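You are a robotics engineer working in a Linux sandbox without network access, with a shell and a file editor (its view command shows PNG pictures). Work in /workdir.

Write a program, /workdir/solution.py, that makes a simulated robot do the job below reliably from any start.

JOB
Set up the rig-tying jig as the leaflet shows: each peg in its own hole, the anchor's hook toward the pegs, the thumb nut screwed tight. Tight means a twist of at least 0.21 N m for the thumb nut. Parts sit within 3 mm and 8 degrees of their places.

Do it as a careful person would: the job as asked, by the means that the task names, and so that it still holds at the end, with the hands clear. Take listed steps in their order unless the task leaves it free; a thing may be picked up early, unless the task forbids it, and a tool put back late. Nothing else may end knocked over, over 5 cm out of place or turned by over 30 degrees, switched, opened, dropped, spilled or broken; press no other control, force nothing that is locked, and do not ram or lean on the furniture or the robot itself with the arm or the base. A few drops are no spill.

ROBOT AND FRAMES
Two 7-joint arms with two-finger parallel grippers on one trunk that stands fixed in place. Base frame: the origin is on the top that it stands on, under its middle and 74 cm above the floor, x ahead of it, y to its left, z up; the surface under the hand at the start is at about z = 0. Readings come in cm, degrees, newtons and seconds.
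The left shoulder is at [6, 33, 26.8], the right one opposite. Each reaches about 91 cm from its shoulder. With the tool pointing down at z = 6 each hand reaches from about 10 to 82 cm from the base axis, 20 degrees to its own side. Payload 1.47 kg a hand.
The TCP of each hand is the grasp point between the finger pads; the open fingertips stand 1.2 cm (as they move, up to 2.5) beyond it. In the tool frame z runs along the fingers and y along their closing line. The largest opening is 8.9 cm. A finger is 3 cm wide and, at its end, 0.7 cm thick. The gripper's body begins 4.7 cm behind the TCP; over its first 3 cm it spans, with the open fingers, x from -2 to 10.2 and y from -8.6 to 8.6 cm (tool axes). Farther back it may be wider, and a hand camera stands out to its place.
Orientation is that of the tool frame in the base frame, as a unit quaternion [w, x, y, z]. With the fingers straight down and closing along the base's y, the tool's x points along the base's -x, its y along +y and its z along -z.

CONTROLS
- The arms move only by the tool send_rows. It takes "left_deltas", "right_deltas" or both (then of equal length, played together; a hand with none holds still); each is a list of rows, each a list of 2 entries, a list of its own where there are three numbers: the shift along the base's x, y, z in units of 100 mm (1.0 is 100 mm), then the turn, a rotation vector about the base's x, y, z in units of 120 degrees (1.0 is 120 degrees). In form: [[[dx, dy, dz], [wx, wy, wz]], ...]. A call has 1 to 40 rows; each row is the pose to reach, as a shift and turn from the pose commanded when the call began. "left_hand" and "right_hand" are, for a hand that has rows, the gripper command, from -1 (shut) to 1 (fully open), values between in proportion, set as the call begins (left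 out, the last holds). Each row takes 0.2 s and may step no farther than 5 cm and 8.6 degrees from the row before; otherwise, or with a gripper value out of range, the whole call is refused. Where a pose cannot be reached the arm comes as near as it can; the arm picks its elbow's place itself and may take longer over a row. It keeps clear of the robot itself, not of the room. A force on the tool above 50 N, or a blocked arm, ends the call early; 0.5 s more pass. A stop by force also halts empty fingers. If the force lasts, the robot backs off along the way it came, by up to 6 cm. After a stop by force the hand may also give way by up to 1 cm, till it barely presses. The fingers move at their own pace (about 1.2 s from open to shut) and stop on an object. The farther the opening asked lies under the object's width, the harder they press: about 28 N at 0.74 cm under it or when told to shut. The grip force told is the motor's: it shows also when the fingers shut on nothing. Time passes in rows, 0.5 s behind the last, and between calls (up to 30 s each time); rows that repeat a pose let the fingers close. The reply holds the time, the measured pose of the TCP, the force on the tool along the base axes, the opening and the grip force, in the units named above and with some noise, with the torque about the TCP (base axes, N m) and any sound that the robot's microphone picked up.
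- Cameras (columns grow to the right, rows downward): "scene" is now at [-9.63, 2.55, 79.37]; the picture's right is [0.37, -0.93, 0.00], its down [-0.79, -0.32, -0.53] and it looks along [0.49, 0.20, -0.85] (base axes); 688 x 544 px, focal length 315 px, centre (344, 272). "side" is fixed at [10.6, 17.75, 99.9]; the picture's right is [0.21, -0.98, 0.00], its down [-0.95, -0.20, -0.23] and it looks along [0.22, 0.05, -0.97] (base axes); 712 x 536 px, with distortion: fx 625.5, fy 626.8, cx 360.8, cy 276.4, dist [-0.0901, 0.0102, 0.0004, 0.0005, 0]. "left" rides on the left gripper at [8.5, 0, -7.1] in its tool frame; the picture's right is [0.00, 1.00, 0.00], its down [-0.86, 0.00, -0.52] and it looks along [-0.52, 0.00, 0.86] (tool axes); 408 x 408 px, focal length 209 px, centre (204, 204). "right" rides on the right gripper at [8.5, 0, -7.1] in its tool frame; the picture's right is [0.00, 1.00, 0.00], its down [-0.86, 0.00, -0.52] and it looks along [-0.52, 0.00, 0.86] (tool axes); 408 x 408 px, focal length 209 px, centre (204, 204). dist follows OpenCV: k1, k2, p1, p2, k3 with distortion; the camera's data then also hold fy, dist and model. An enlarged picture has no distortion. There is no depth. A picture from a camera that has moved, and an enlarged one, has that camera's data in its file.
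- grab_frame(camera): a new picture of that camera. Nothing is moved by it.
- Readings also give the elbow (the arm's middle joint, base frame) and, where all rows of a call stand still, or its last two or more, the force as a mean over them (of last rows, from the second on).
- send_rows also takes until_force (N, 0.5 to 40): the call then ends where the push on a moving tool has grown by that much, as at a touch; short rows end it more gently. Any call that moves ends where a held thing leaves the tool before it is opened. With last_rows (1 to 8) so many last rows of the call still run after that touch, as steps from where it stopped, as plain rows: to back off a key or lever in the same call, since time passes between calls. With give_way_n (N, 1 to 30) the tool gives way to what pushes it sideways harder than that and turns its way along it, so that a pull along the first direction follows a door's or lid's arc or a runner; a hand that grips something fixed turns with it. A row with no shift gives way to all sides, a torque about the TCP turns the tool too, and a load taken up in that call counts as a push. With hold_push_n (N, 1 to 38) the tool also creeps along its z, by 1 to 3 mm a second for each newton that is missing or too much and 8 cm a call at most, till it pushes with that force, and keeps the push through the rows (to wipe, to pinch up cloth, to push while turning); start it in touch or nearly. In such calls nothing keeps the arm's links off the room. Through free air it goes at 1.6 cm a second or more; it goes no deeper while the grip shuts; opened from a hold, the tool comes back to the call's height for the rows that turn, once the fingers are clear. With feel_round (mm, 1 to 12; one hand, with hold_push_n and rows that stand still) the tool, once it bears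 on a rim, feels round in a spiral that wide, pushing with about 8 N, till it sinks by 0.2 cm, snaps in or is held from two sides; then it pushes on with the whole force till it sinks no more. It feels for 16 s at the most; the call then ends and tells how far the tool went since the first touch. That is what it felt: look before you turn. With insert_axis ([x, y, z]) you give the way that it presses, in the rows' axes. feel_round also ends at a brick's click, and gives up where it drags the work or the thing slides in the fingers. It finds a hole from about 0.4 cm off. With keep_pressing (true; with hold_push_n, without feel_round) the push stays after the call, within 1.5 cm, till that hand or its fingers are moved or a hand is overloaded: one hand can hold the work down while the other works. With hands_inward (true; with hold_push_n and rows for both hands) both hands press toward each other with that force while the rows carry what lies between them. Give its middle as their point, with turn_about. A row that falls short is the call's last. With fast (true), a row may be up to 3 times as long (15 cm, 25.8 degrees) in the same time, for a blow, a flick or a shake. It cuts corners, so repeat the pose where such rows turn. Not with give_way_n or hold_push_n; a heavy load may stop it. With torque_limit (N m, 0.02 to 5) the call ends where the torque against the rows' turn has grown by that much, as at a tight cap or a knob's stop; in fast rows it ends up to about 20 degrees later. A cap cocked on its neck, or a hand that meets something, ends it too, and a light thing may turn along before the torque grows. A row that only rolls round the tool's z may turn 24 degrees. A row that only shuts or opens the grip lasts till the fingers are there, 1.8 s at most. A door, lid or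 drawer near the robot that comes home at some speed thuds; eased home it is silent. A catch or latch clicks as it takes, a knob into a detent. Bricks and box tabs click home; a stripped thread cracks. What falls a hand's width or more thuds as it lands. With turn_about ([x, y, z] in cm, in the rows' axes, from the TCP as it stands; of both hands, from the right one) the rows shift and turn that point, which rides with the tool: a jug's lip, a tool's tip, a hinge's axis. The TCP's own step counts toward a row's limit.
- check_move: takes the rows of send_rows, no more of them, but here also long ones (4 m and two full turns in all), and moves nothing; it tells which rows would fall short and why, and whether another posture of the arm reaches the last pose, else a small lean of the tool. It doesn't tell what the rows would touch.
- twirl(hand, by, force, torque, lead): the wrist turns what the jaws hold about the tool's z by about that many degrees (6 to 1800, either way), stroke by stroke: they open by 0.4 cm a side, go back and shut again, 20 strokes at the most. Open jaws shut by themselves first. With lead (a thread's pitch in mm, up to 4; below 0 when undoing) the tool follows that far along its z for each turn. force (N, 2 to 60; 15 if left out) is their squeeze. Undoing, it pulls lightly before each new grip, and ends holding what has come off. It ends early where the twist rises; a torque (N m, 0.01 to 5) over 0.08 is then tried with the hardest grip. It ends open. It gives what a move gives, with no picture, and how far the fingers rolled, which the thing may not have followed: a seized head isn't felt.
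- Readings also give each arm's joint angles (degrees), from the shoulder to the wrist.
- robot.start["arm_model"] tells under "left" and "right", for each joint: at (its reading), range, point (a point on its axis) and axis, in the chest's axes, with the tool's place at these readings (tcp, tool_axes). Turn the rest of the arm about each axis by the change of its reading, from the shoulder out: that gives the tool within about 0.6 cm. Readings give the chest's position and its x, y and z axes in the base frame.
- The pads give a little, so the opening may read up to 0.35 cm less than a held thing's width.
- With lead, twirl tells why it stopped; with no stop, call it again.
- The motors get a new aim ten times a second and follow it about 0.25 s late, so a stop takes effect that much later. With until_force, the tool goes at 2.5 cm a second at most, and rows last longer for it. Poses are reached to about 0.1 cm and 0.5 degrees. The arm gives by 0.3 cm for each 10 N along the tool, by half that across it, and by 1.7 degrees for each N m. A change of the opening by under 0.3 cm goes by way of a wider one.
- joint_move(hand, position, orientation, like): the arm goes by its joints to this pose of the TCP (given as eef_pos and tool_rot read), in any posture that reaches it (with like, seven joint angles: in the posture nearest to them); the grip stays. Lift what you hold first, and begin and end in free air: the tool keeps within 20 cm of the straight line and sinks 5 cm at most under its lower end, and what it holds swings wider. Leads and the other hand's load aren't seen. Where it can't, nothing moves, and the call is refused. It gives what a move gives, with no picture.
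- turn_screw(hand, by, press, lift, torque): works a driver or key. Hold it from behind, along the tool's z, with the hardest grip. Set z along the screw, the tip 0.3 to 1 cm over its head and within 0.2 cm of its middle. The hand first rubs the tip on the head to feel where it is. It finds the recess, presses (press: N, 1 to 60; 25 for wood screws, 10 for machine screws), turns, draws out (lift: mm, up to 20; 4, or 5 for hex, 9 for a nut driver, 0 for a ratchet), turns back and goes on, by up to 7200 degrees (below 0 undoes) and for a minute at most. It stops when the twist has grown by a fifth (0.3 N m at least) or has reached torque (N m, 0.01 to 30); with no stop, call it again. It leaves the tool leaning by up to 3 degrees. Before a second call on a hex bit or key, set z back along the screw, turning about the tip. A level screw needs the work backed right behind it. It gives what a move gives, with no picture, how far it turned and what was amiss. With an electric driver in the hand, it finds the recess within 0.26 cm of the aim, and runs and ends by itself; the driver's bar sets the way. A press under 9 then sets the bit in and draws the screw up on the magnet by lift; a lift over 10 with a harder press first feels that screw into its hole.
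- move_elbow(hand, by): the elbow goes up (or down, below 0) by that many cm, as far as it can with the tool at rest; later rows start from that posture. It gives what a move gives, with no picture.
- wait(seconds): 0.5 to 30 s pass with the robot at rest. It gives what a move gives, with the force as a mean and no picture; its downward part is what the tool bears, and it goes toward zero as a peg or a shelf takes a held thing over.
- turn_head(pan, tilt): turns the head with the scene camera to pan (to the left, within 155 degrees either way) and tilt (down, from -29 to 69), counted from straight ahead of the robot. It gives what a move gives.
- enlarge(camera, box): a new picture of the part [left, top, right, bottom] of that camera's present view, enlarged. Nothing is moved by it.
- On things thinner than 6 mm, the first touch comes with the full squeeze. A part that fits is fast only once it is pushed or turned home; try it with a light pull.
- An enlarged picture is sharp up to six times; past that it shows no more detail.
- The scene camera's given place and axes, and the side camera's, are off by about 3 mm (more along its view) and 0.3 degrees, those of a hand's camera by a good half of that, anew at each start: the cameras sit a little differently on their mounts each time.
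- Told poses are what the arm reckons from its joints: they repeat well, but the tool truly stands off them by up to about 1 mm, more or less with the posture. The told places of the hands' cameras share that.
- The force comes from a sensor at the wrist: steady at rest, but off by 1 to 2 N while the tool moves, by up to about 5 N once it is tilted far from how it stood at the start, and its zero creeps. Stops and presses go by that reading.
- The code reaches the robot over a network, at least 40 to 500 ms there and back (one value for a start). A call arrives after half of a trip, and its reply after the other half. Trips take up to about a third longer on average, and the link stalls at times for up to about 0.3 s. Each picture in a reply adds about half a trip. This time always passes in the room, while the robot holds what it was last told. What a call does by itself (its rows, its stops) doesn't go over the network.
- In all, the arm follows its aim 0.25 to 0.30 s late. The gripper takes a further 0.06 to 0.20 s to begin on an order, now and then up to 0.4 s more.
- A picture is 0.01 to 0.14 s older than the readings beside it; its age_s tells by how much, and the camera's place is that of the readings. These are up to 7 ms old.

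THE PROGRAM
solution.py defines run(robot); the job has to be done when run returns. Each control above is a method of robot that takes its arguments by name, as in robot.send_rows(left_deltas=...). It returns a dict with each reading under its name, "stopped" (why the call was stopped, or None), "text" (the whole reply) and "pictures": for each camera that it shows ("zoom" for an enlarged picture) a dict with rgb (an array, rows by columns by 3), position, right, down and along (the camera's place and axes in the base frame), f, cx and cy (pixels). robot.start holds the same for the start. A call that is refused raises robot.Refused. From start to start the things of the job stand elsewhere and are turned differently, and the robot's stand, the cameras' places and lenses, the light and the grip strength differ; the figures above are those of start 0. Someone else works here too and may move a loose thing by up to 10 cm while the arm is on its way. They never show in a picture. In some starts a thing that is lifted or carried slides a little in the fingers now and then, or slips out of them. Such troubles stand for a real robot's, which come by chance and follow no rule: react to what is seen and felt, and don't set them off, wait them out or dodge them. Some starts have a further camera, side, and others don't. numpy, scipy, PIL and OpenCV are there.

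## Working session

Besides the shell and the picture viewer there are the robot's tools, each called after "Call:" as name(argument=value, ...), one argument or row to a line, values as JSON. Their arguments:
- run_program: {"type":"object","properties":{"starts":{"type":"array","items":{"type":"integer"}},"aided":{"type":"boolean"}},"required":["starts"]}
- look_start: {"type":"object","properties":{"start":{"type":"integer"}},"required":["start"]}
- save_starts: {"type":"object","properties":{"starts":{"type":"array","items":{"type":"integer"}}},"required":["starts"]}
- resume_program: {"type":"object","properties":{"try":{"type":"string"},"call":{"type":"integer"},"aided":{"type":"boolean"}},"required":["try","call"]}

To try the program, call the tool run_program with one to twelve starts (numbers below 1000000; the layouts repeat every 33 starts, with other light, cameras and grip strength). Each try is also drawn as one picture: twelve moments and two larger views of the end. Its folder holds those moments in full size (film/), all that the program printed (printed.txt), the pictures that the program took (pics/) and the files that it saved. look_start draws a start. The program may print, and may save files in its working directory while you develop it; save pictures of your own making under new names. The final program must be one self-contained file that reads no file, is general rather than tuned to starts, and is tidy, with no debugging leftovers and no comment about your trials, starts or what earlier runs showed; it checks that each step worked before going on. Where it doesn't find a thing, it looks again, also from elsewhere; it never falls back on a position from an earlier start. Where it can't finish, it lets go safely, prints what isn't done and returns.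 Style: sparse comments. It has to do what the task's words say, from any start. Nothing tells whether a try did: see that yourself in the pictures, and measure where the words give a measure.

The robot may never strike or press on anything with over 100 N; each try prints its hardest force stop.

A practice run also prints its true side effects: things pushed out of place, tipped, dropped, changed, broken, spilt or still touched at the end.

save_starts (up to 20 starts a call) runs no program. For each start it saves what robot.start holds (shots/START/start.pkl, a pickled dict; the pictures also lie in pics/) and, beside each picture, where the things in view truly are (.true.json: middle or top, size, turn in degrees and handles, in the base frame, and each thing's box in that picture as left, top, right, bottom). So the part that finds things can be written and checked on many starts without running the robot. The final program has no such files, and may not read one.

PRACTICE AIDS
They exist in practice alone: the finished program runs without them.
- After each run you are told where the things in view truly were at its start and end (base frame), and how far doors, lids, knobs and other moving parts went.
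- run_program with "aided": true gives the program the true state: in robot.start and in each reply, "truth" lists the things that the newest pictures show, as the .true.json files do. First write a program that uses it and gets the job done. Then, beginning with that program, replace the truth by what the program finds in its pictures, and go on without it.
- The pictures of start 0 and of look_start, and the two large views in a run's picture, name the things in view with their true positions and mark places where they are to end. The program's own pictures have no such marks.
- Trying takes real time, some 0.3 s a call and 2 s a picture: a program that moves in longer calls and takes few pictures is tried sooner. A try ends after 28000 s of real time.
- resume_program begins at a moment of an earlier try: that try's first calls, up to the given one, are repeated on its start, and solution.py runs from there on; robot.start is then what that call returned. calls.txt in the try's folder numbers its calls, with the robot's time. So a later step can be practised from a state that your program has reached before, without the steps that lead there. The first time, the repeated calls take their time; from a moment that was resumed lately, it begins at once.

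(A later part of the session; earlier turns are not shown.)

```bash
cd /workdir && cat src/g_eyes.py
```

```text
# ---------------------------------------------------------------- looking

def blocked(points, eye, group, margin):
    """Which points have one of the balls between them and the eye."""
    way = (eye - points)[:, None]
    offset = group[:, :3] - points[:, None]
    share = np.clip(np.sum(offset * way, -1) / np.sum(way * way, -1), 0, 1)
    miss = np.linalg.norm(offset - share[..., None] * way, axis=-1) - group[:, 3]
    return ((miss < margin) & (np.linalg.norm(group[:, :3] - eye, axis=1) > 14)).any(1)


def where(part):
    return carry(part.pose, part.kind.middle)


class Eyes:
    """Takes pictures and keeps the bench up to date with them."""

    def __init__(self, rig, bench):
        self.rig, self.bench = rig, bench
        self.full = {camera: View.of(rig.now["pictures"][camera]) for camera in ("scene", *HANDS)}
        self.lens = {hand: inverse(rig.pose(hand)) @ self.full[hand].pose for hand in HANDS}
        self.mounts = {camera: np.eye(4) for camera in self.full}
        self.phantoms = []

    def camera(self, hand, tool):
        view = copy.copy(self.full[hand])
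        view.pose = tool @ self.lens[hand]
        return view

    def zoom(self, camera, corner, size):
        corner = np.clip(corner, 0, self.full[camera].size - size)
        reply = self.rig.call("enlarge", camera=camera, box=[int(edge) for edge in (*corner, *(corner + size))])
        return View.of(reply["pictures"]["zoom"], self.mounts[camera])

    def look(self, hand, point, reach):
        """An enlarged picture from the hand of what lies within reach of a point."""
        view = self.camera(hand, self.rig.pose(hand))
        half = int(np.clip(1.1 * reach * view.scale(point), view.size.min() / 12, view.size.min() / 2))
        return self.zoom(hand, view.pixels(point).astype(int) - half, 2 * half)

    def mosaic(self, points, times=5):
        """Enlarged pictures from the head of the region round these points, joined into one."""
        full = self.full["scene"]
        pixels = full.pixels(points)
        low, high = np.maximum(pixels.min(0), 0).astype(int), np.minimum(pixels.max(0), full.size).astype(int)
        size, tile = tuple((high - low) * times), full.size // times
        whole = View(np.zeros((*size[::-1], 3), np.uint8), full.pose @ self.mounts["scene"], full.focal * times,
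                     (full.centre + 0.5 - low) * times - 0.5, np.zeros(size[::-1], np.uint8))
        hull = cv2.convexHull(pixels.astype(np.float32))
        for corner in itertools.product(*map(range, low, high, tile - 2)):
            if cv2.intersectConvexConvex(hull, np.float32(corner + tile * [[0, 0], [1, 0], [1, 1], [0, 1]]))[0] > 60:
                piece = self.zoom("scene", np.array(corner) - 1, tile)
                warp = whole.lens @ inverse(piece.lens)
                there = cv2.warpPerspective(piece.valid, warp, size, flags=cv2.INTER_NEAREST) > 0
                whole.rgb[there] = cv2.warpPerspective(piece.rgb, warp, size, borderMode=cv2.BORDER_REPLICATE)[there]
                whole.valid[there] = 1
        return whole

    def region(self, xs, ys, zs):
        return carry(self.bench.jig, list(itertools.product(xs, ys, zs)))

    def fingers(self, hand):
        opening = self.rig.opening(hand)
        solids = [box((3.3, 1.5, 6), (0, side * (opening / 2 + 0.78), finger_tip(opening) - 2.97)) for side in (1, -1)]
        return moved(solids + [box((5.8, 12, 4), (0, 0, -6.6))], self.rig.pose(hand))

    def find_jig(self):
        for pan, tilt in ((0, 60), (35, 55), (-35, 55), (0, 45)):
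            self.rig.call("turn_head", pan=pan, tilt=tilt)
            self.rig.call("wait", seconds=0.5)
            self.full["scene"] = View.of(self.rig.call("grab_frame", camera="scene")["pictures"]["scene"])
            try:
                self.bench.jig = glimpse_jig(self.full["scene"])
                view = self.mosaic(self.region((-21, 21), (-9, 9), (2, 5)), 3)
                seen = [fit_jig(view, self.bench.jig @ turn(Z, yaw), 2.5, np.arange(-4, 4.1, 0.5)) for yaw in (0, 180)]
            except Trouble:
                continue
            pose, share = max(seen, key=lambda fitted: fitted[1])
            if share > 0.55:
                self.bench.jig = frame(pose[:3, 3] * [1, 1, 0], Z, pose[:3, 0])
                return view
        raise Trouble("the jig was not found")

    def calibrate_hand(self, hand):
        """Looks at the jig from three sides, turning only the wrist."""
        rig, ways = self.rig, []
        for x, yaw in itertools.product((-6, 0, 6), range(0, 360, 15)):
            tool = self.bench.jig @ shift(x, 0, 14) @ turn(Z, yaw) @ DOWN
            way = rig.posture(hand, tool, EASY * [1, 1, 1, 1, 1, 1, 0] - [0, 0, 0, 0, 0, 0, 120])
            if way and way.joints[6] < -100:
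                ways.append((way.cost + abs(x) / 30, tool, way.joints))
        if not ways:
            raise Trouble(f"the {hand} hand does not reach over the jig")
        _, tool, joints = min(ways, key=lambda way: way[0])
        sense = np.sign(rig.arms[hand].axis[6] @ rig.arms[hand].tool[:3, 2])
        views, covers = [], []
        for roll in (0, 120, 240):
            rig.go(hand, tool @ turn(Z, sense * roll), joints + [0, 0, 0, 0, 0, 0, roll])
            rig.set_opening(hand, FULL_OPENING)
            views.append(self.look(hand, tool[:3, 3] - 11 * Z, 9))
            covers.append(self.fingers(hand))
        self.mounts[hand], jig = calibrate(views, covers, self.bench.jig, [0.2] * 6, [1, 1, 0.02, 0.1, 0.1, 2])
        self.bench.jig = frame(jig[:3, 3] * [1, 1, 0], Z, jig[:3, 0])

    def calibrate_head(self, view):
        self.mounts["scene"], _ = calibrate([view], [()], self.bench.jig, [0.35] * 6, [0.02] * 3 + [0.05] * 3)

    def viewpoint(self, point, cells, distance_to=28.0):
        """The hand and pose from which most of the cells round a point are seen."""
        rig, options = self.rig, []
        for hand, yaw, lean in itertools.product(HANDS, range(0, 360, 30), (20, 0, -15)):
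            tool = turn(Z, yaw) @ DOWN @ turn(Y, lean)
            lens = tool @ self.lens[hand]
            tool[:3, 3] = point - distance_to * unit(lens[:3, :3] @ [0, -0.28, 1]) - lens[:3, 3]
            tool = rig.hover(hand, tool)
            way = rig.posture(hand, tool, EASY if rig.is_parked(hand) else rig.joints(hand))
            if way and solid_gap(carry_balls(tool, HAND_BALLS), self.bench.room()) > 1.5:
                view = self.camera(hand, tool)
                body = np.vstack([MAST, rig.parked[other_hand(hand)], *rig.arms[hand].body(way.joints)[:7]])
                seen = (np.abs(view.pixels(cells) / view.size - [0.5, 0.35]) < 0.24).all(1) & ~blocked(cells, view.eye, body, 1.0)
                merit = np.log(seen.sum() + 0.1) - 0.15 * way.cost - 0.3 * rig.is_parked(hand)
                options.append(SimpleNamespace(merit=merit, hand=hand, tool=tool, joints=way.joints, seen=seen))
        return max(options, key=lambda option: option.merit, default=None)

    def view_from(self, viewpoint):
        self.rig.go(viewpoint.hand, viewpoint.tool, viewpoint.joints)
        self.rig.set_opening(viewpoint.hand, FULL_OPENING)
        size = self.full[viewpoint.hand].size
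        return self.zoom(viewpoint.hand, (size * [0.2, 0.05]).astype(int), (size * 0.6).astype(int))

    def read_leaflet(self):
        plan = read_plan(self.mosaic(self.region((-2, 25), (22, 30), (0, 12))))
        plan = plan or read_plan(self.mosaic(self.region((-35, 35), (20, 42), (0, 28))))
        for point in self.region((14, 0, -14), [26], [5]):
            viewpoint = not plan and self.viewpoint(point, point[None], 26)
            plan = read_plan(self.view_from(viewpoint)) if viewpoint else plan
        if not plan:
            raise Trouble("the leaflet could not be read")
        return plan

    def spot(self, view, cover=()):
        """Adds the loose parts that a view shows to those known, as many of each kind as are needed."""
        bench, body = self.bench, self.rig.body()
        found, cues = list(bench.loose), {}
        wanted = {seat.kind: None for seat in bench.seats if not seat.filled}
        for kind in wanted:
            for paint in [paint for paint in kind.faces if paint not in ("green", "white")]:
                cues[paint] = seeds(view, bench, paint) if paint not in cues else cues[paint]
                points = view.on_level(cues[paint], 2.0)
                for pixel in cues[paint][~blocked(points, view.eye, body, -0.7)][:14]:
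                    sure = [part for part in found if part.edges > 0.7 and part.paint > 0.6 and part.kind is kind]
                    if any(np.linalg.norm(view.pixels(where(part)) - pixel) < part.kind.radius * view.scale(where(part)) for part in sure):
                        continue
                    try:
                        found.append(identify(view, bench, kind, pixel, 2.2, cover))
                    except Trouble:
                        continue
        bench.loose = []
        for part in sorted(filter(plausible, found), key=lambda part: -part.score):
            doubted = sum(kind is part.kind and np.linalg.norm(point - where(part)) < 2 for kind, point in self.phantoms)
            if bench.missing(part.kind) > 0 and doubted < 2 and not any(overlap(part, other) for other in bench.loose + bench.fitted()):
                bench.loose.append(part)

    def search(self, kinds):
        """Looks over the table from the head, then with a hand wherever needed, till no part of these kinds is missing."""
        rig, bench = self.rig, self.bench
        for hand in HANDS:
            rig.park(hand)
        view = self.mosaic(self.region((-50, 50), (-27, 22), (0, 4)))
        cells = self.region(np.arange(-48, 49, 3), np.arange(-27, 21, 3), [1.5])
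        cells = cells[np.linalg.norm(cells[:, None] - rig.body()[:, :3], axis=-1).min(1) > 8]
        unseen = blocked(cells, view.eye, rig.body(), 1.5) | ~view.shows(view.pixels(cells))
        bench.loose = [part for part in bench.loose if blocked(where(part)[None], view.eye, rig.body(), 1.5)[0]]
        self.spot(view)
        likely = np.exp(-np.maximum(distance(moved([BOARD], bench.jig)[0], cells) - 4, 0) / 3)
        for unseen in (unseen & (likely > 0.05), likely > 0.01):
            while unseen.any() and any(bench.missing(kind) > 0 for kind in kinds):
                crowd = np.exp(-np.sum((cells[:, None] - cells) ** 2, -1) / 120) @ (unseen * likely)
                point = cells[(crowd * unseen).argmax()]
                viewpoint = self.viewpoint(point, cells[unseen])
                if viewpoint:
                    unseen[unseen] = ~viewpoint.seen
                    self.spot(self.view_from(viewpoint), self.fingers(viewpoint.hand))
                unseen &= np.linalg.norm(cells - point, axis=1) > 4

    def refresh(self, hand, part):
        """Looks closely at a loose part; where it has gone, looks round for it."""
        kind, before = part.kind, where(part)
        view, cover = self.look(hand, before, kind.radius + 2), self.fingers(hand)
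        seen = identify(view, self.bench, kind, view.pixels(before), 1.5, cover)
        if plausible(seen):
            vars(part).update(vars(seen), pose=kind.nearest(seen.pose, part.pose))
            return
        self.bench.forget(part)
        self.phantoms.append((kind, before))
        self.spot(self.look(hand, before, 13), cover)
        raise Trouble(f"the {kind.name} is not where it was")

    def jig_here(self, view, cover):
        """The jig's pose as the hand's camera has it in this posture."""
        jig = self.bench.jig
        cover = cover + [solid for part in self.bench.fitted() for solid in moved(part.kind.solids, part.pose)]
        point = carry(inverse(jig), view.on_level(view.centre, PLATE_TOP))
        pose = fit(view, JIG, jig, staying(jig, point, np.eye(3), [0.15, 0.15, 0.08, 0.05, 0.05, 0.2]), cover)
        return pose if match(view, JIG, pose, 0.1, cover).share > 0.5 else jig

    def check_seat(self, view, seat, cover):
        """Sees whether a seat's part sits in it; the sighting tells how high it stands above its place."""
        kind = seat.kind
        pose = self.jig_here(view, cover + moved(kind.solids, self.bench.jig @ seat.pose)) @ seat.pose
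        cover = cover + moved([PLATE], pose @ inverse(seat.pose))
        near, found = close_up(view, kind, carry(pose, kind.middle)), []
        yaws = [0] if kind.round else range(0, 360 // len(kind.twins), 90)
        for lift, yaw in itertools.product(np.arange(0, seat.entry - seat.pose[2, 3] + 0.3, 0.45), yaws):
            start = pose @ shift(z=lift) @ turn(Z, yaw)
            upright = staying(start, 0 * Z, np.eye(3), [0.05, 0.05, 0.5, 1, 1, 3])
            found.append(judge(near, kind, fit(near, kind, start, upright, cover), cover))
        seen = max(found, key=lambda sighting: sighting.score)
        seen.lift = seen.pose[2, 3] - pose[2, 3]
        seen.home = plausible(seen) and seen.lift < 0.28 and likeness(kind, seen.pose, pose) < 7
        return seen


def overlap(part, other):
    return min(distance(solid, carry(part.pose, part.kind.edge[::3] * 0.7 + part.kind.middle * 0.3)).min()
               for solid in moved(other.kind.solids, other.pose)) < 0
```

```bash
cd /workdir && cat src/h_job.py dbg.py
```

```text
# ---------------------------------------------------------------- the job

TRIES = 9
ABOVE_ENTRY, WASHER_DROP, NUT_REST = 0.7, 0.6, 0.8
TWIST = 0.3


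class Job:
    def __init__(self, robot):
        self.bench = Bench()
        self.rig = Rig(robot, self.bench)
        self.eyes = Eyes(self.rig, self.bench)
        self.planner = Planner(self.rig, self.bench)
        self.hold = None

    def prepare(self):
        rig, eyes = self.rig, self.eyes
        self.park()
        view = eyes.find_jig()
        for hand in HANDS:
            try:
                eyes.calibrate_hand(hand)
            except Trouble as trouble:
                print(f"The {hand} camera keeps its given place: {trouble}.")
        eyes.calibrate_head(view)
        self.park()
        self.bench.seats = seats(eyes.read_leaflet())

    def park(self):
        for hand in sorted(HANDS, key=lambda hand: self.rig.pose(hand)[2, 3], reverse=True):
            self.rig.park(hand)

    def approach(self, part, targets, costs, steepest):
        """Brings an open hand over a part; gives the plan as a close look corrects it, or None if there is no way."""
        rig, planner = self.rig, self.planner
        for _ in range(4):
            plan = planner.picking(part, targets, costs, steepest)
            if not plan:
                return None
            rig.go(plan.hand, plan.above, plan.joints)
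            rig.set_opening(plan.hand, plan.width + PLAY)
            before = part.pose
            self.eyes.refresh(plan.hand, part)
            tool = part.pose @ inverse(before) @ plan.tool
            if (apart(tool, plan.tool) < [1.0, 10]).all() and planner.is_clear(part, tool, plan.width):
                if rig.can_slide(plan.hand, tool):
                    plan.tool = tool
                    return plan
                planner.shunned.append((plan.hand, plan.tool))
        raise Trouble(f"no grip on the {part.kind.name} held up at a close look")

    def take(self, part, plan):
        rig, hand, kind = self.rig, plan.hand, part.kind
        rig.slide(hand, shift(z=rig.pose(hand)[2, 3] - plan.tool[2, 3]) @ plan.tool)
        rig.slide(hand, plan.tool, step=0.35, until_force=6)
        if apart(rig.pose(hand), plan.tool)[0] > 0.4:
            self.planner.shunned.append((hand, plan.tool))
            raise Trouble(f"the fingers met something on their way to the {kind.name}")
        rig.set_opening(hand, plan.width - kind.squeeze)
        if not rig.squeezing(hand) or not -0.55 < rig.opening(hand) - plan.width < 0.35:
            rig.set_opening(hand, plan.width + PLAY)
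            self.planner.shunned.append((hand, plan.tool))
            raise Trouble(f"the fingers did not close well on the {kind.name}")
        grip = inverse(rig.pose(hand)) @ plan.tool @ plan.grip
        grip[1, 3] = plan.grip[1, 3]
        self.hold = SimpleNamespace(hand=hand, part=part, kind=kind, grip=grip, width=plan.width)
        self.bench.forget(part)
        self.inspect(lifted=False)
        rig.rise(hand)
        self.inspect()

    def held_pose(self):
        return self.rig.pose(self.hold.hand) @ self.hold.grip

    def inspect(self, lifted=True):
        """Sees how the part sits in the fingers."""
        hold, rig = self.hold, self.rig
        if not rig.squeezing(hold.hand):
            raise Trouble(f"the {hold.kind.name} slipped out of the fingers")
        view = self.eyes.look(hold.hand, carry(self.held_pose(), hold.kind.middle), hold.kind.radius + 1.5)
        seen = in_hand(view, hold.kind, rig.pose(hold.hand), hold.grip, self.eyes.fingers(hold.hand), lifted)
        if seen.edges < 0.4:
            raise Trouble(f"the {hold.kind.name} does not sit in the fingers as it should")
        if not lifted or (apart(seen.pose, self.held_pose()) > [0.15, 1.5]).any():
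            hold.grip = inverse(rig.pose(hold.hand)) @ seen.pose
        rig.load[hold.hand] = load_of(hold.kind, hold.grip)

    def carry_to(self, targets, costs=0.0):
        """Brings the held part over the best of the targets and gives that one."""
        hold, rig = self.hold, self.rig
        for _ in range(4):
            way = self.planner.placing(hold.hand, hold.part, hold.grip, hold.width, targets, rig.joints(hold.hand), costs)
            if not way:
                break
            rig.go(hold.hand, way.above, way.joints)
            self.inspect()
            tool = way.target @ inverse(hold.grip)
            if (apart(tool, way.tool) < [0.3, 4]).all():
                if rig.can_slide(hold.hand, tool):
                    return way.target
                self.planner.shunned.append((hold.hand, way.tool))
        raise Trouble(f"the {hold.kind.name} can't be put there as it is held")

    def let_go(self):
        hold, self.hold = self.hold, None
        self.rig.load[hold.hand] = self.rig.load[hold.hand][:0]
        self.rig.set_opening(hold.hand, hold.width + PLAY)
        self.rig.rise(hold.hand)

    def set_down(self, target):
        """Puts the held part down gently, as a loose one."""
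        hold, rig = self.hold, self.rig
        tool = target @ inverse(hold.grip)
        rig.slide(hold.hand, shift(z=1.0) @ tool, step=0.5, until_force=6)
        rig.slide(hold.hand, shift(z=-0.3) @ tool, step=0.06, until_force=3)
        hold.part.pose = target
        self.bench.loose.append(hold.part)
        self.let_go()

    def aim(self, seat):
        """Holds the part just over its seat, by sight; gives the height of its foot when it is home."""
        hold, rig, eyes = self.hold, self.rig, self.eyes
        jig, raised = self.bench.jig, seat.pose @ shift(z=seat.entry - seat.pose[2, 3] + ABOVE_ENTRY)

        def tool():
            return hold.kind.nearest(jig @ raised, self.held_pose()) @ inverse(hold.grip)

        for _ in range(3):
            rig.slide(hold.hand, tool(), step=0.5, until_force=6)
            self.inspect()
            cover = eyes.fingers(hold.hand) + moved(hold.kind.solids, self.held_pose())
            jig = eyes.jig_here(eyes.look(hold.hand, carry(jig, raised[:3, 3]), 8), cover)
            if (apart(rig.pose(hold.hand), tool()) < [0.5, 3]).all():
                break
        rig.settle(hold.hand, tool())
        return (jig @ seat.pose)[2, 3]

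    def insert(self, seat):
        """Lowers the held part into its seat, feeling for the hole if it meets the rim."""
        hold, rig = self.hold, self.rig
        rest = WASHER_DROP if hold.kind.flat else NUT_REST if hold.kind is NUT else 0.0

        def to_go():
            return self.held_pose()[2, 3] - home - rest

        def lower(beyond, force):
            rig.slide(hold.hand, shift(z=-to_go() - beyond) @ rig.pose(hold.hand), step=0.1, until_force=force)

        for _ in range(3):
            home = self.aim(seat)
            lower(*((0, 4) if hold.kind.flat else (0.5, 6)))
            if to_go() > 0.15 and not hold.kind.flat:
                rig.stay(hold.hand, hold_push_n=9, feel_round=4, insert_axis=[0, 0, -1])
                if to_go() > 0.15:
                    lower(0.5, 10)
            if to_go() < (0.2 if hold.kind is NUT else 0.4):
                return
            rig.slide(hold.hand, shift(z=seat.entry + ABOVE_ENTRY - self.held_pose()[2, 3]) @ rig.pose(hold.hand), step=0.3)
        raise Trouble(f"the {hold.kind.name} did not go into its place")

    def screw(self, hand, seat):
        """Turns the nut down till the twist tells that it is tight."""
        rig = self.rig
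        self.hold, rig.load[hand] = None, rig.load[hand][:0]
        spindle = (rig.pose(hand) @ shift(z=finger_tip(NUT.pinches[0][2])))[:3, 3]
        spindle[2] = seat.pose[2, 3] + 0.65
        for angle in (360, 1440, 1440, 1440, 1440):
            reply = rig.call("twirl", hand=hand, by=angle, lead=THREAD_LEAD, torque=TWIST)
            if "torque" in (reply["stopped"] or ""):
                return True
            tool = frame(spindle, -Z, rig.pose(hand)[:3, 0]) @ shift(z=-finger_tip(NUT.pinches[0][2]))
            rig.slide(hand, tool, step=0.1, until_force=6)
        return False

    def confirm(self, hand, seat):
        """Looks whether a seat's part is home; one that stands in it wrongly counts as loose."""
        eyes = self.eyes
        view = eyes.look(hand, carry(self.bench.jig @ seat.pose, seat.kind.middle), seat.kind.radius + 3.5)
        seat.filled = False
        seen = eyes.check_seat(view, seat, eyes.fingers(hand))
        seat.filled = bool(seen.home)
        if plausible(seen) and not seen.home:
            self.bench.loose.append(seen)

    def look_at(self, seat):
        point = carry(self.bench.jig @ seat.pose, seat.kind.middle)
        viewpoint = self.eyes.viewpoint(point, point[None], 18)
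        self.rig.go(viewpoint.hand, viewpoint.tool, viewpoint.joints)
        self.rig.set_opening(viewpoint.hand, FULL_OPENING)
        self.confirm(viewpoint.hand, seat)

    def fill(self, seat, attempt):
        """One attempt to bring a part to its seat, or at least to where it can be taken better."""
        bench, kind = self.bench, seat.kind
        if not any(part.kind is kind for part in bench.loose):
            if attempt:
                self.look_at(seat)
            if seat.filled:
                return
            self.eyes.search([seat.kind] if attempt else [seat.kind for seat in bench.seats])
        parts = [part for part in bench.loose if part.kind is kind]
        if not parts:
            raise Trouble(f"the {kind.name} was not found")
        part = min(parts, key=lambda part: np.linalg.norm(where(part) - carry(bench.jig, seat.pose[:3, 3])))
        targets = bench.jig @ seat.pose @ kind.twins
        steepest = 5 if kind is NUT or kind.flat else STEEPEST if attempt < 2 or kind in PEGS.values() else 20
        plan = self.approach(part, targets, 0.0, steepest)
        if not plan:
            plan = self.approach(part, *self.planner.stopovers(part), STEEPEST)
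            if not plan:
                self.planner.shunned.clear()
                bench.forget(part)
                raise Trouble(f"the {kind.name} can't be taken where it lies")
            self.take(part, plan)
            return self.set_down(self.carry_to(*self.planner.stopovers(part)))
        self.take(part, plan)
        self.carry_to(targets)
        self.insert(seat)
        if kind is NUT:
            seat.tight = self.screw(plan.hand, seat)
            self.rig.set_opening(plan.hand, plan.width + PLAY)
            self.rig.rise(plan.hand)
        else:
            self.let_go()
        self.confirm(plan.hand, seat)

    def recover(self):
        """Leaves both hands empty and over the work."""
        rig, hold = self.rig, self.hold
        if hold and rig.squeezing(hold.hand):
            try:
                rig.rise(hold.hand)
                self.set_down(self.carry_to(*self.planner.stopovers(hold.part)))
            except Trouble:
                if self.hold and rig.squeezing(hold.hand):
                    rig.slide(hold.hand, shift(z=-14) @ rig.pose(hold.hand), step=0.35, until_force=4)
        if self.hold:
            self.let_go()
        for hand in HANDS:
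            rig.rise(hand)

    def work(self):
        self.prepare()
        for seat in self.bench.seats:
            for attempt in range(TRIES):
                try:
                    self.fill(seat, attempt)
                except Trouble as trouble:
                    print(f"Trying again: {trouble}.")
                    self.recover()
                if seat.filled:
                    break
            else:
                raise Trouble(f"the {seat.kind.name} could not be fitted")


def run(robot):
    job = Job(robot)
    try:
        job.work()
        print("The jig is set up.")
    except Trouble as trouble:
        left = ", ".join(seat.kind.name for seat in job.bench.seats if not seat.filled) or "the whole jig"
        print(f"Stopped because {trouble}. Not done: {left}.")
    try:
        job.recover()
        job.park()
    except Trouble as trouble:
        print(f"The hands could not be parked: {trouble}.")
import time, pickle, traceback
np.set_printoptions(precision=2, suppress=True, linewidth=170)
NAMES = {'hook anchor': ANCHOR, 'line guide': GUIDE, 'felt pad': FELT, 'brake disc': DISC, 'leader spool': SPOOL, 'thumb nut': NUT, 'red peg': PEGS['red'], 'blue peg': PEGS['blue'], 'yellow peg': PEGS['yellow']}
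D = SimpleNamespace(log=None, rig=None, n=0, calls=0, truth=[], job=None)
def log(*a):
    if D.log is None: D.log = open('log.txt', 'w')
    D.log.write('%4d %5.0f ' % (D.calls, D.rig.now['t'] if D.rig else 0) + ' '.join(str(x) for x in a) + '\n'); D.log.flush()
_print = print
def print(*a): _print(*a); log('PRINT', *a)
def centre(kind, pose): return carry(pose, kind.middle + [0.65 * (kind is ANCHOR), 0, 0])
def err(kind, pose):
    c = [t for t in D.truth if NAMES.get(t['name']) is kind and 'size' in t]
    own = 'at %s tilt %.0f yaw %.0f' % (centre(kind, pose), angle_between(pose[:3, 2], Z), heading(pose[:3, 0]))
    if not c: return own
    t = min(c, key=lambda t: np.linalg.norm(centre(kind, pose) - t['centre']))
    return own + ' ERR %s (tilt %s yaw %s)' % (centre(kind, pose) - t['centre'], t['tilt'], t['yaw'])
def snap(tag, view, kind, pose, cover=()):
    D.n += 1
    try:
        reach = kind.radius + 1.2
        v = view.around(carry(pose, kind.middle), reach, 120 / reach); im = (255 * (v.rgb / 255.) ** .75).astype('u1')
        _, p, n, l = kind.outline(pose, v, cover)
        for q in p[l > 0.02]: cv2.circle(im, (int(q[0] * 8), int(q[1] * 8)), 5, (0, 255, 255), -1, cv2.LINE_AA, 3)
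        cv2.imwrite('s%03d_%s.jpg' % (D.n, tag), im[..., ::-1])
    except Exception as e: log('snapfail', e)
    return '#%d' % D.n
def keep(tag, view, **more):
    pickle.dump(dict(png=cv2.imencode('.jpg', view.rgb, [cv2.IMWRITE_JPEG_QUALITY, 97])[1], pose=view.pose, focal=view.focal, centre=view.centre, valid=np.packbits(view.valid), jig=D.job.bench.jig, truth=D.truth, **more), open('k%03d_%s.pkl' % (D.n, tag), 'wb'))
def sc(s): return 'sc %.1f e %.2f p %.2f' % (s.score, s.edges, s.paint)
_call = Rig.call
def call(self, name, **a):
    D.rig = self; D.calls += 1
    try: r = _call(self, name, **a)
    except Trouble as e: log('TROUBLE in', name, e); raise
    if r.get('truth') and 'pictures' in r and r['pictures']: D.truth = r['truth']
    opts = {k: v for k, v in a.items() if k in ('until_force', 'hold_push_n', 'by')}
    if r.get('stopped') or 'hold_push_n' in a or name == 'twirl':
        h = a.get('hand') or ('left' if 'left_deltas' in a else 'right')
        log('  ', name, opts, 'stopped:', str(r.get('stopped'))[:60], 'pos', np.array(r.get(h + '_eef_pos')), 'F', np.array(r.get(h + '_ft_force')), [l for l in r['text'].split('\n') if l.startswith(('fingers rolled', 'sound', 'felt', 'since', 'heard', 'twist'))])
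        if name == 'twirl' or 'hold_push_n' in a: open('texts.txt', 'a').write(r['text'] + '\n\n')
    return r
Rig.call = call
def hook(owner, name, after):
    old = getattr(owner, name) if owner else globals()[name]
    def new(*a, **k):
        t0 = time.process_time(); r = old(*a, **k); D.dt = time.process_time() - t0; after(r, *a, **k); return r
    setattr(owner, name, new) if owner else globals().__setitem__(name, new)
def a_identify(r, view, bench, kind, pixel, reach=1.5, cover=()):
    if reach < 2: log('  refresh', kind.name, err(kind, r.pose), sc(r), snap('ref', view, kind, r.pose, cover)); keep('ref', view, kind=kind.name, pixel=pixel, cover=cover)
hook(None, 'identify', a_identify)
def a_in_hand(r, view, kind, tool, grip, cover, lifted):
    g = inverse(tool) @ r.pose
    log('  in_hand' if lifted else '  closed', kind.name, 'moved', carry(g, kind.middle) - carry(grip, kind.middle), turn_between(grip, g).round(1), err(kind, r.pose), sc(r), snap('hand', view, kind, r.pose, cover)); keep('hand', view, kind=kind.name, tool=tool, grip=grip, cover=cover, lifted=lifted)
hook(None, 'in_hand', a_in_hand)
def a_check(r, self, view, seat, cover):
    log('  check', seat.kind.name, 'home', r.home, 'lift %.2f' % r.lift, err(seat.kind, r.pose), sc(r), snap('seat', view, seat.kind, r.pose, cover)); keep('seat', view, kind=seat.kind.name, seat=seat.pose, cover=cover)
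hook(Eyes, 'check_seat', a_check)
hook(Eyes, 'jig_here', lambda r, self, view, cover: log('   jig_here', (lambda p: carry(r, p) - carry(self.bench.jig, p))(carry(inverse(self.bench.jig), view.on_level(view.centre, PLATE_TOP))), 'same' * (r is self.bench.jig)))
hook(Eyes, 'calibrate_hand', lambda r, self, hand: log('cal', hand, self.mounts[hand][:3, 3], turn_between(np.eye(4), self.mounts[hand]), 'jig', self.bench.jig[:3, 3], '%.2f' % heading(self.bench.jig[:3, 0])))
def a_spot(r, self, view, cover=()):
    D.n += 1; log('spot %.1fs #%d' % (D.dt, D.n), 'eye', view.eye, 'missing', [k.name for k in {s.kind for s in self.bench.seats} if self.bench.missing(k) > 0]); keep('spot', view, cover=cover)
    for p in self.bench.loose:
        if not hasattr(p, 'told'): p.told = 1; log('   ', p.kind.name, err(p.kind, p.pose), sc(p))
hook(Eyes, 'spot', a_spot)
hook(Planner, 'picking', lambda r, self, part, targets, *a: log(' plan %.1fs' % D.dt, part.kind.name, 'stopover' * (len(targets) > 24), r and '%s cost %.1f tilt %.0f -> %.0f w %.1f tcp %s' % (r.hand, r.cost, tilt_of(r.tool), tilt_of(r.place.tool), r.width, r.tool[:3, 3])))
hook(Job, 'take', lambda r, self, part, plan: log('  taken, opening', self.rig.opening(plan.hand), 'force', self.rig.now[plan.hand + '_finger_force']))
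hook(Job, 'insert', lambda r, self, seat: log('  inserted lift %.2f' % (self.held_pose()[2, 3] - seat.pose[2, 3])))
_slide = Rig.slide
def slide(self, hand, pose, step=2.0, **o):
    before = self.pose(hand); r = _slide(self, hand, pose, step, **o)
    open('slides.txt', 'a').write('%s step %.2f %s way %s miss %s %s\n' % (hand, step, o, pose[:3, 3] - before[:3, 3], self.pose(hand)[:3, 3] - pose[:3, 3], turn_between(pose, self.pose(hand)))); return r
Rig.slide = slide
_fill = Job.fill
def fill(self, seat, attempt): log('FILL', seat.kind.name, attempt); return _fill(self, seat, attempt)
Job.fill = fill
_init = Job.__init__
def init(self, robot): D.job = self; _init(self, robot)
Job.__init__ = init
_run = run
def run(robot):
    try: _run(robot)
    except Exception: log(traceback.format_exc()); raise
    log('END')
```

```bash
cd /workdir && cat src/e_see.py
```

```text
# ---------------------------------------------------------------- pictures

FAINT = 0.025


def ramp(values, low, high):
    return np.clip((values - low) / (high - low), 0, 1)


def blur(image, sigma):
    return cv2.GaussianBlur(image, (0, 0), sigma)


def sample(image, pixels):
    pixels = pixels.astype(np.float32)
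    return cv2.remap(image, pixels[..., 0], pixels[..., 1], cv2.INTER_LINEAR, borderMode=cv2.BORDER_REPLICATE)


def paint_map(rgb, paint):
    """How much each pixel looks like this paint, from 0 to 1."""
    hue, rich, bright = cv2.split(cv2.cvtColor(rgb.astype(np.float32) / 255, cv2.COLOR_RGB2HSV))
    if paint == "black":
        return ramp(bright, 0.42, 0.3) * ramp(rich * bright, 0.1, 0.06)
    if paint in ("steel", "white"):
        return ramp(bright, 0.22, 0.32) * ramp(rich, 0.26, 0.17)
    middle, spread, least = {"red": (0, 14, 0.45), "yellow": (51, 11, 0.55), "blue": (222, 22, 0.4),
                             "brass": (47, 16, 0.56), "green": (152, 25, 0.35)}[paint]
    return ramp(np.abs(wrap(hue - middle)), spread + 6, spread - 2) * ramp(rich, least - 0.05, least + 0.08) * ramp(bright, 0.08, 0.16)


class View:
    """A picture with its camera's pose (x to the right, y down, z ahead)."""

    def __init__(self, rgb, pose, focal, centre, valid=None):
        self.rgb, self.pose, self.focal, self.centre = rgb, pose, focal, np.array(centre, float)
        self.valid = np.ones(rgb.shape[:2], np.uint8) if valid is None else valid
        self.size = np.array(rgb.shape[1::-1])

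    @classmethod
    def of(cls, picture, mount=np.eye(4)):
        pose = frame(picture["position"], picture["along"], picture["right"]) @ mount
        return cls(picture["rgb"], pose, picture["f"], (picture["cx"] - 0.5, picture["cy"] - 0.5))

    def remounted(self, mount):
        view = copy.copy(self)
        view.pose = self.pose @ mount
        return view

    @property
    def eye(self):
        return self.pose[:3, 3]

    @property
    def lens(self):
        return np.array([[self.focal, 0, self.centre[0]], [0, self.focal, self.centre[1]], [0, 0, 1]])

    @cached_property
    def slopes(self):
        """The colours' slopes along the rows and the columns, as shares of the brightness around."""
        image = blur(self.rgb.astype(np.float32), 0.7)
        light = blur(image.max(-1), 5)[..., None] + 25
        return [cv2.Sobel(image, -1, *order) / (8 * light) for order in ((1, 0), (0, 1))]

    def pixels(self, points):
        local = (points - self.eye) @ self.pose[:3, :3]
        return self.centre + self.focal * local[..., :2] / np.maximum(local[..., 2:], 0.01)

    def scale(self, points):
        """Pixels to a cm at these points."""
        return self.focal / np.maximum((points - self.eye) @ self.pose[:3, 2], 0.01)

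    def shows(self, pixels):
        at = np.clip(np.round(pixels), 0, self.size - 1).astype(int)
        return (np.abs(at - pixels) < 1).all(-1) & (self.valid[at[..., 1], at[..., 0]] > 0)

    def rays(self, pixels):
        flat = (pixels - self.centre) / self.focal
        return flat @ self.pose[:3, :2].T + self.pose[:3, 2]

    def on_level(self, pixels, z):
        rays = self.rays(pixels)
        return self.eye + rays * ((z - self.eye[2]) / np.minimum(rays[..., 2], -1e-3))[..., None]

    def around(self, point, reach, scale):
        """The view straight at a point, at so many pixels to a cm."""
        half = int(reach * scale)
        pose = frame(self.eye, point - self.eye, self.pose[:3, 0])
        near = View(np.zeros((2 * half + 1,) * 2), pose, scale * np.linalg.norm(point - self.eye), (half, half))
        warp = near.lens @ pose[:3, :3].T @ self.pose[:3, :3] @ inverse(self.lens)
        shrink = self.scale(point) / scale
        low, high = (np.clip(self.pixels(point) + side * (2 * half * shrink + 9), 0, self.size).astype(int) for side in (-1, 1))
        if (high - low).min() < 2:
            raise Trouble("that place is out of the picture")
        part = np.s_[low[1]:high[1], low[0]:high[0]]
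        warp = warp @ [[1, 0, low[0]], [0, 1, low[1]], [0, 0, 1]]
        rgb = blur(self.rgb[part], 0.4 * shrink) if shrink > 1.3 else self.rgb[part]
        near.rgb = cv2.warpPerspective(rgb, warp, tuple(near.size), borderMode=cv2.BORDER_REPLICATE)
        near.valid = cv2.warpPerspective(self.valid[part], warp, tuple(near.size), flags=cv2.INTER_NEAREST)
        return near

    def standing_out(self, paint, scale):
        """Where a paint shows more than it does in the surroundings."""
        shown = paint_map(self.rgb, paint) * self.valid
        small = cv2.resize(shown, None, fx=2 / scale, fy=2 / scale, interpolation=cv2.INTER_AREA)
        return shown - cv2.resize(blur(small, 6), tuple(self.size)) * (paint != "green")

    def edges_near(self, pixels, normals, reach):
        """For each pixel, how far along its normal the likeliest edge lies, and how clear that is."""
        steps = np.arange(-np.ceil(reach) - 0.5, np.ceil(reach) + 1, 0.5)
        along_x, along_y = (sample(slope, pixels[:, None] + steps[:, None] * normals[:, None]) for slope in self.slopes)
        nx, ny = normals.T[..., None, None]
        across = np.linalg.norm(along_x * nx + along_y * ny, axis=-1)
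        strength = np.maximum(across - np.linalg.norm(along_x * ny - along_y * nx, axis=-1), 0)[:, 1:-1]
        before, at, after = across[:, :-2], across[:, 1:-1], across[:, 2:]
        clear = (at >= before) * (at > after) * strength ** 2 / (strength ** 2 + FAINT ** 2 / 3)
        offsets = steps[1:-1] + 0.25 * np.clip((after - before) / np.maximum(2 * at - before - after, 1e-9), -1, 1)
        best = np.arange(len(pixels)), (clear * (1 + np.minimum(3 * strength, 0.6)) * np.exp(-(offsets / reach) ** 2)).argmax(1)
        return offsets[best], clear[best]


# ---------------------------------------------------------------- fitting shapes to pictures

def solve(residuals, size):
    """One Gauss-Newton step."""
    now = residuals(np.zeros(size))
    slopes = np.column_stack([(residuals(1e-5 * step) - now) / 1e-5 for step in np.eye(size)])
    return -np.linalg.lstsq(slopes, now, rcond=None)[0]


def match(view, shape, pose, reach, cover=()):
    """Pairs a shape's visible edge points with the picture's edges within reach (cm)."""
    points, pixels, normals, length = shape.outline(pose, view, cover)
    shown = length > 0.02
    if shown.sum() < 8:
        raise Trouble("too little is in view")
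    points, pixels, normals, length = points[shown], pixels[shown], normals[shown], length[shown]
    scale = view.scale(carry(pose, points))
    reach = max(reach * np.median(scale), 1.2)
    offsets, clear = view.edges_near(pixels, normals, reach)
    trust = clear / (1 + (2 * offsets / reach) ** 2) ** 2
    weight = np.sqrt(trust * length / max(length.sum() / 14, 1)) / (0.025 * scale + 0.3)
    on_edge = clear * np.exp(-(offsets / (0.05 * scale + 0.6)) ** 2)
    return SimpleNamespace(points=points, normals=normals, found=pixels + offsets[:, None] * normals, weight=weight,
                           share=on_edge @ length / length.sum(), length=length.sum())


def misses(view, pose, pairs):
    return np.sum((view.pixels(carry(pose, pairs.points)) - pairs.found) * pairs.normals, -1) * pairs.weight


def fit(view, shape, pose, belief, cover=(), reaches=(0.3, 0.22, 0.15, 0.1, 0.08)):
    """Draws a shape onto the picture's edges; belief(pose) gives further residuals."""
    for reach in reaches:
        pairs, about = match(view, shape, pose, reach, cover), pose[:3, 3]

        def residuals(step):
            trial = nudge(pose, step, about)
            return np.append(misses(view, trial, pairs), belief(trial))

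        pose = nudge(pose, solve(residuals, 6), about)
    return pose


def staying(pose, point, axes, spread):
    """The belief that a pose is near this one: spread holds cm along the axes, then degrees about them."""
    def belief(trial):
        return np.append((carry(trial, point) - carry(pose, point)) @ axes, turn_between(pose, trial) @ axes) / spread
    return belief


def slide_over(view, kind, poses, point, reach, cover=()):
    """Slides the part, in each of the poses, over the picture; gives the best score and the pixel of its middle for each."""
    scale = 8
    slack = int(reach * scale)
    spread = np.linalg.norm(np.cross(carry(poses, kind.middle) - point, unit(point - view.eye)), axis=-1).max()
    near = view.around(point, kind.radius * 1.15 + spread + reach + 0.3, scale)
    gx, gy = near.slopes
    power = np.sum(gx * gx + gy * gy, -1) + FAINT ** 2
    maps = [np.sum(gx * gx - gy * gy, -1) / power * near.valid, np.sum(2 * gx * gy, -1) / power * near.valid]
    _, pixels, normals, length = kind.outline(poses, near, cover)
    terms = [(pixels, length * (normals[..., 0] ** 2 - normals[..., 1] ** 2)), (pixels, length * 2 * normals.prod(-1))]
    for paint in kind.faces:
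        maps.append(near.standing_out(paint, scale) - 0.4)
        terms.append(kind.patches(paint, poses, near, cover))
    side, width = 2 * slack + 1, near.size[0] - 2 * slack
    scores = -0.3 * length.sum(-1, keepdims=True)
    for image, (pixels, weights) in zip(maps, terms):
        which, spot = np.nonzero(weights)
        at = np.clip(np.round(pixels[which, spot]).astype(int) - slack, 0, width - 1)
        cells, cell = np.unique(at @ [1, width], return_inverse=True)
        stencils = csr_matrix((weights[which, spot].astype(np.float32), (which, cell)), (len(poses), len(cells)))
        windows = sliding_window_view(image.astype(np.float32), (side, side))[np.divmod(cells, width)]
        scores = scores + stencils @ windows.reshape(len(cells), side ** 2)
    steps = np.column_stack(np.divmod(scores.argmax(1), side)[::-1]) - slack
    return scores.max(1), view.pixels(near.eye + near.rays(near.pixels(carry(poses, kind.middle)) + steps))


def judge(near, kind, pose, cover=()):
    """How well a part in this pose explains the picture: a score, and the shares of its edges and paint that show."""
    pairs = match(near, kind, pose, 0.1, cover)
    scale = near.scale(carry(pose, kind.middle))
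    shown = total = 0.0
    for paint in kind.faces:
        pixels, area = kind.patches(paint, pose, near, cover)
        shown, total = shown + sample(near.standing_out(paint, scale), pixels[None])[0] @ area, total + area.sum()
    return SimpleNamespace(kind=kind, pose=pose, score=(pairs.share - 0.3) * pairs.length + shown - 0.4 * total,
                           edges=pairs.share, paint=shown / max(total, 0.1))


def close_up(view, kind, point):
    return view.around(point, kind.radius + 2.5, min(view.scale(point), 30))


def likeness(kind, a, b):
    """The angle between poses, leaving out the turns that the part doesn't show."""
    if kind.round:
        angle = angle_between(a[..., :3, 2], b[:3, 2])
        return np.minimum(angle, 180 - angle) if kind.reversible else angle
    traces = [np.sum(a[..., :3, :3] * (b @ twin)[:3, :3], (-1, -2)) for twin in kind.twins]
    return np.degrees(np.arccos(np.clip((np.max(traces, 0) - 1) / 2, -1, 1)))


def best_few(kind, poses, scores, count, apart):
    chosen, scores = [], scores.copy()
    while len(chosen) < count and scores.max() > -np.inf:
        chosen.append(scores.argmax())
        scores[likeness(kind, poses, poses[chosen[-1]]) < apart] = -np.inf
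    return chosen


def rested(view, kind, turns, pixels, level):
    """The part in these attitudes, lying on a level with its middle seen at these pixels."""
    poses = turns.copy()
    poses[:, :3, 3] = -poses[:, :3, :3] @ kind.middle
    poses[:, :3, 3] += view.on_level(pixels, level - kind.lowest(poses))
    return poses


def identify(view, bench, kind, pixel, reach=1.5, cover=()):
    """The likeliest way for a part of this kind to lie near a pixel."""
    ground = view.on_level(pixel, kind.height / 2 + bench.height(view.on_level(pixel, 2.0)))
    ring = ground + np.vstack([turn(Z, np.arange(0, 360, 30))[:, :3, 0] * r for r in (0, 1.5, kind.radius + 0.7)])
    levels = np.unique(bench.height(ring))
    yaws = turn(Z, np.arange(0, 360, 10))
    turns = np.vstack([yaws[:1 if kind.round and abs(rest[2, 2]) > 0.9 else None] @ rest for rest in kind.rests])
    level = bench.height(ground)
    scores, pixels = slide_over(view, kind, rested(view, kind, turns, pixel, level), ground, reach, cover)
    few = best_few(kind, turns, scores, 4, 25)
    trials = [(turns[i], pixels[i], z, 0.4) for i in few for z in levels]
    leans = np.array([turn(axis, angle) for axis in yaws[::3, :3, 0] for angle in (12, 25)])
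    leaning = np.vstack([leans @ turns[i] for i in few[:3]])
    poses = rested(view, kind, leaning, np.repeat(pixels[few[:3]], len(leans), 0), levels[0])
    scores, pixels = slide_over(view, kind, poses, carry(poses[0], kind.middle), 0.6, cover)
    trials += [(leaning[i], pixels[i], z, 8.0) for i in best_few(kind, leaning, scores, 2, 25) for z in levels[:2]]
    near, supports, found = close_up(view, kind, carry(poses[0], kind.middle)), bench.supports(), []
    for attitude, pixel, level, freedom in trials:
        pose = rested(view, kind, attitude[None], pixel, level)[0]
        if bench.height(carry(pose, kind.middle)) > level + 0.1 and freedom < 1:
            continue
        still = staying(pose, kind.middle, np.eye(3), [2, 2, 9, freedom, freedom, 30])
        try:
            pose = fit(near, kind, pose, lambda trial: np.append(still(trial), (kind.lowest(trial) - level) / 0.03), cover)
            found.append(judge(near, kind, pose, cover))
        except Trouble:
            continue
        rim, middle = carry(pose, kind.edge), carry(pose, kind.middle)
        buried = -min(distance(solid, rim).min() for solid in supports)
        afloat = level - bench.height(middle + np.vstack([np.eye(3), -np.eye(3)]) * 0.25).max()
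        doubt = max(buried - 0.2, 0) + (afloat > 0.1) * 0.3 + (freedom > 1) * (0.06 if len(levels) > 1 else 0.15)
        found[-1].score -= doubt * abs(found[-1].score)
    if not found:
        raise Trouble("too little is in view")
    return max(found, key=lambda sighting: sighting.score)


def plausible(sighting):
    return sighting.edges > 0.5 and sighting.paint > 0.35 and sighting.score > 3


def in_hand(view, kind, tool, grip, cover, lifted):
    """How a part sits in the fingers: at its former height until it is lifted, then perhaps slid down or swung."""
    pose, near = tool @ grip, close_up(view, kind, carry(tool @ grip, kind.middle))
    pads, axes = carry(tool, 1.8 * Z), frame(0 * Z, Z, np.cross(tool[:3, 1], Z))[:3, :3]

    def likeliest(steps, angles, spread):
        belief, found = staying(pose, carry(inverse(pose), pads), axes, spread), []
        for step, angle in itertools.product(steps, angles):
            start = shift(*axes @ step) @ turn(tool[:3, 1], angle, pads) @ pose
            found.append(judge(near, kind, fit(near, kind, start, belief, cover), cover))
        return max(found, key=lambda sighting: sighting.edges - 0.015 * np.linalg.norm(belief(sighting.pose)) ** 2)

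    if lifted:
        seen = likeliest(np.outer([0, 0.4, 0.8, 1.2], -Z), [0], [0.02, 0.05, 0.7, 0.4, 0.5, 0.4])
    else:
        seen = likeliest(np.outer([0, 0.3, -0.3], X), [0], [0.3, 0.2, 0.02, 1.5, 0.7, 1.5])
    if seen.edges < 0.5:
        swung = likeliest(np.outer([0, 0.5, 1.0], -Z), range(-40, 41, 8), [0.15, 0.15, 0.7, 3, 20, 3])
        seen = swung if swung.score > 1.3 * max(seen.score, 3) else seen
    return seen


def glimpse_jig(view):
    """The jig's rough pose: a white plate on a green board, in the picture laid flat."""
    cell, low = 0.5, np.array([-10.0, -75])
    grid = np.stack(np.meshgrid(np.arange(180), np.arange(300)), -1) * cell + low
    pixels = view.pixels(np.dstack([grid, np.full(grid.shape[:2], PLATE_TOP)]))
    rgb = sample(view.rgb, pixels) * view.shows(pixels)[..., None]
    white, green = paint_map(rgb, "white"), paint_map(rgb, "green")
    patch = np.stack(np.meshgrid(*[np.arange(-84, 85) * cell] * 2, [0.0]), -1)[:, :, 0]
    best = (-np.inf, None)
    for yaw in range(0, 360, 3):
        local = patch @ turn(Z, yaw)[:3, :3]
        plate, board, rack = (distance(solid, local + Z * solid.pose[2, 3]) < 0 for solid in (PLATE, BOARD, RACK))
        mat = board & ~plate & ~rack
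        score = (cv2.filter2D(white - green, -1, plate / plate.sum(), borderType=cv2.BORDER_CONSTANT)
                 + cv2.filter2D(green, -1, mat / mat.sum(), borderType=cv2.BORDER_CONSTANT))
        if score.max() > best[0]:
            best = score.max(), shift(*grid.reshape(-1, 2)[score.argmax()]) @ turn(Z, yaw)
    if best[0] < 1.0:
        raise Trouble("the jig was not found")
    return best[1]


def fit_jig(view, jig, reach, yaws=(0,), cover=(), spread=(3, 3, 0.5, 0.4, 0.4, 5)):
    """The jig's pose as this view has it, and the share of its edges that were found."""
    poses = jig @ turn(Z, np.array(yaws, float))
    scores, pixels = slide_over(view, JIG, poses, carry(jig, JIG.middle), reach, cover)
    pose = shift(*(view.on_level(pixels[scores.argmax()], JIG.middle[2]) - carry(jig, JIG.middle))) @ poses[scores.argmax()]
    pose = fit(view, JIG, pose, staying(jig, JIG.middle, np.eye(3), spread), cover)
    return pose, match(view, JIG, pose, 0.1, cover).share


def calibrate(views, covers, jig, camera_spread, jig_spread):
    """How a camera sits on its mount and where the jig is, from views of the jig."""
    mount, seen = np.eye(4), [fit_jig(view, jig, 1.5, np.arange(-2, 2.1, 0.5), cover) for view, cover in zip(views, covers)]
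    if min(share for _, share in seen) < 0.4:
        raise Trouble("the jig does not show clearly")
    pairs = [match(view, JIG, pose, 0.12, cover) for view, cover, (pose, _) in zip(views, covers, seen)]
    beliefs = staying(mount, 0 * Z, np.eye(3), camera_spread), staying(jig, JIG.middle, np.eye(3), jig_spread)
    for _ in range(3):
        def residuals(step):
            trial_mount, trial_jig = nudge(mount, step[:6], 0 * Z), nudge(jig, step[6:], jig[:3, 3])
            return np.concatenate([misses(view.remounted(trial_mount), trial_jig, pair) for view, pair in zip(views, pairs)]
                                  + [beliefs[0](trial_mount), beliefs[1](trial_jig)])

        step = solve(residuals, 12)
        mount, jig = nudge(mount, step[:6], 0 * Z), nudge(jig, step[6:], jig[:3, 3])
        pairs = [match(view.remounted(mount), JIG, jig, 0.12, cover) for view, cover in zip(views, covers)]
    return mount, jig


def read_plan(view):
    """Which colour of peg the leaflet's drawing from above shows in which hole; None if it isn't in view."""
    grey = blur(view.rgb.mean(-1).astype(np.float32), 1.0)
    corners = np.float32([[-1, 1], [1, 1], [1, -1], [-1, -1]] * PLATE.half[:2])
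    ring = turn(Z, np.arange(0, 360, 30))[:, :2, 0]
    maps = {paint: paint_map(view.rgb, paint) for paint in (*PEGS, "green")}
    for limit in range(60, 250, 6):
        mask = cv2.morphologyEx((grey < limit).astype(np.uint8), cv2.MORPH_OPEN, np.ones((7, 7)))
        for contour in cv2.findContours(mask, cv2.RETR_LIST, cv2.CHAIN_APPROX_SIMPLE)[0]:
            quad = cv2.approxPolyDP(contour, 0.02 * cv2.arcLength(contour, True), True)[:, 0].astype(np.float32)
            if len(quad) != 4 or cv2.contourArea(quad) < 2500:
                continue
            quad = quad if cv2.contourArea(quad, oriented=True) > 0 else quad[::-1]
            for first in range(4):
                warp = cv2.getPerspectiveTransform(corners, np.roll(quad, first, 0))

                def mean(image, places, radius):
                    pixels = cv2.perspectiveTransform(np.array(places)[:, None] + radius * ring, warp)
                    return sample(image, pixels).mean(1)

                plan = {hole: colour for colour in PEGS for hole, share in zip(HOLES, mean(maps[colour], HOLES, 0.25)) if share > 0.5}
                dark = mean(grey, HOLES, 0.15) < 0.8 * mean(grey, HOLES, 1.2)
                if plan and all(hole in plan or dot for hole, dot in zip(HOLES, dark)) and mean(maps["green"], [(SPINDLE_X, 0)], 1.9) > 0.3:
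                    return plan
    return None


def seeds(view, bench, paint, scale=6):
    """Pixels where a paint stands out, the clearest first."""
    shrink = min(scale / np.median(view.scale(view.on_level(view.size * [[0.5, 0.5]], 2.0))), 1)
    cue = cv2.resize(view.standing_out(paint, scale / shrink), None, fx=shrink, fy=shrink, interpolation=cv2.INTER_AREA)
    cue = blur(cue, 0.45 * scale)
    peaks = (cue == cv2.dilate(cue, np.ones((2 * scale + 1,) * 2))) & (cue > {"brass": 0.07, "black": 0.45}.get(paint, 0.3))
    pixels = (np.argwhere(peaks)[np.argsort(-cue[peaks]), ::-1] + 0.5) / shrink - 0.5
    return pixels[bench.within(view.on_level(pixels, 2.0))]
```

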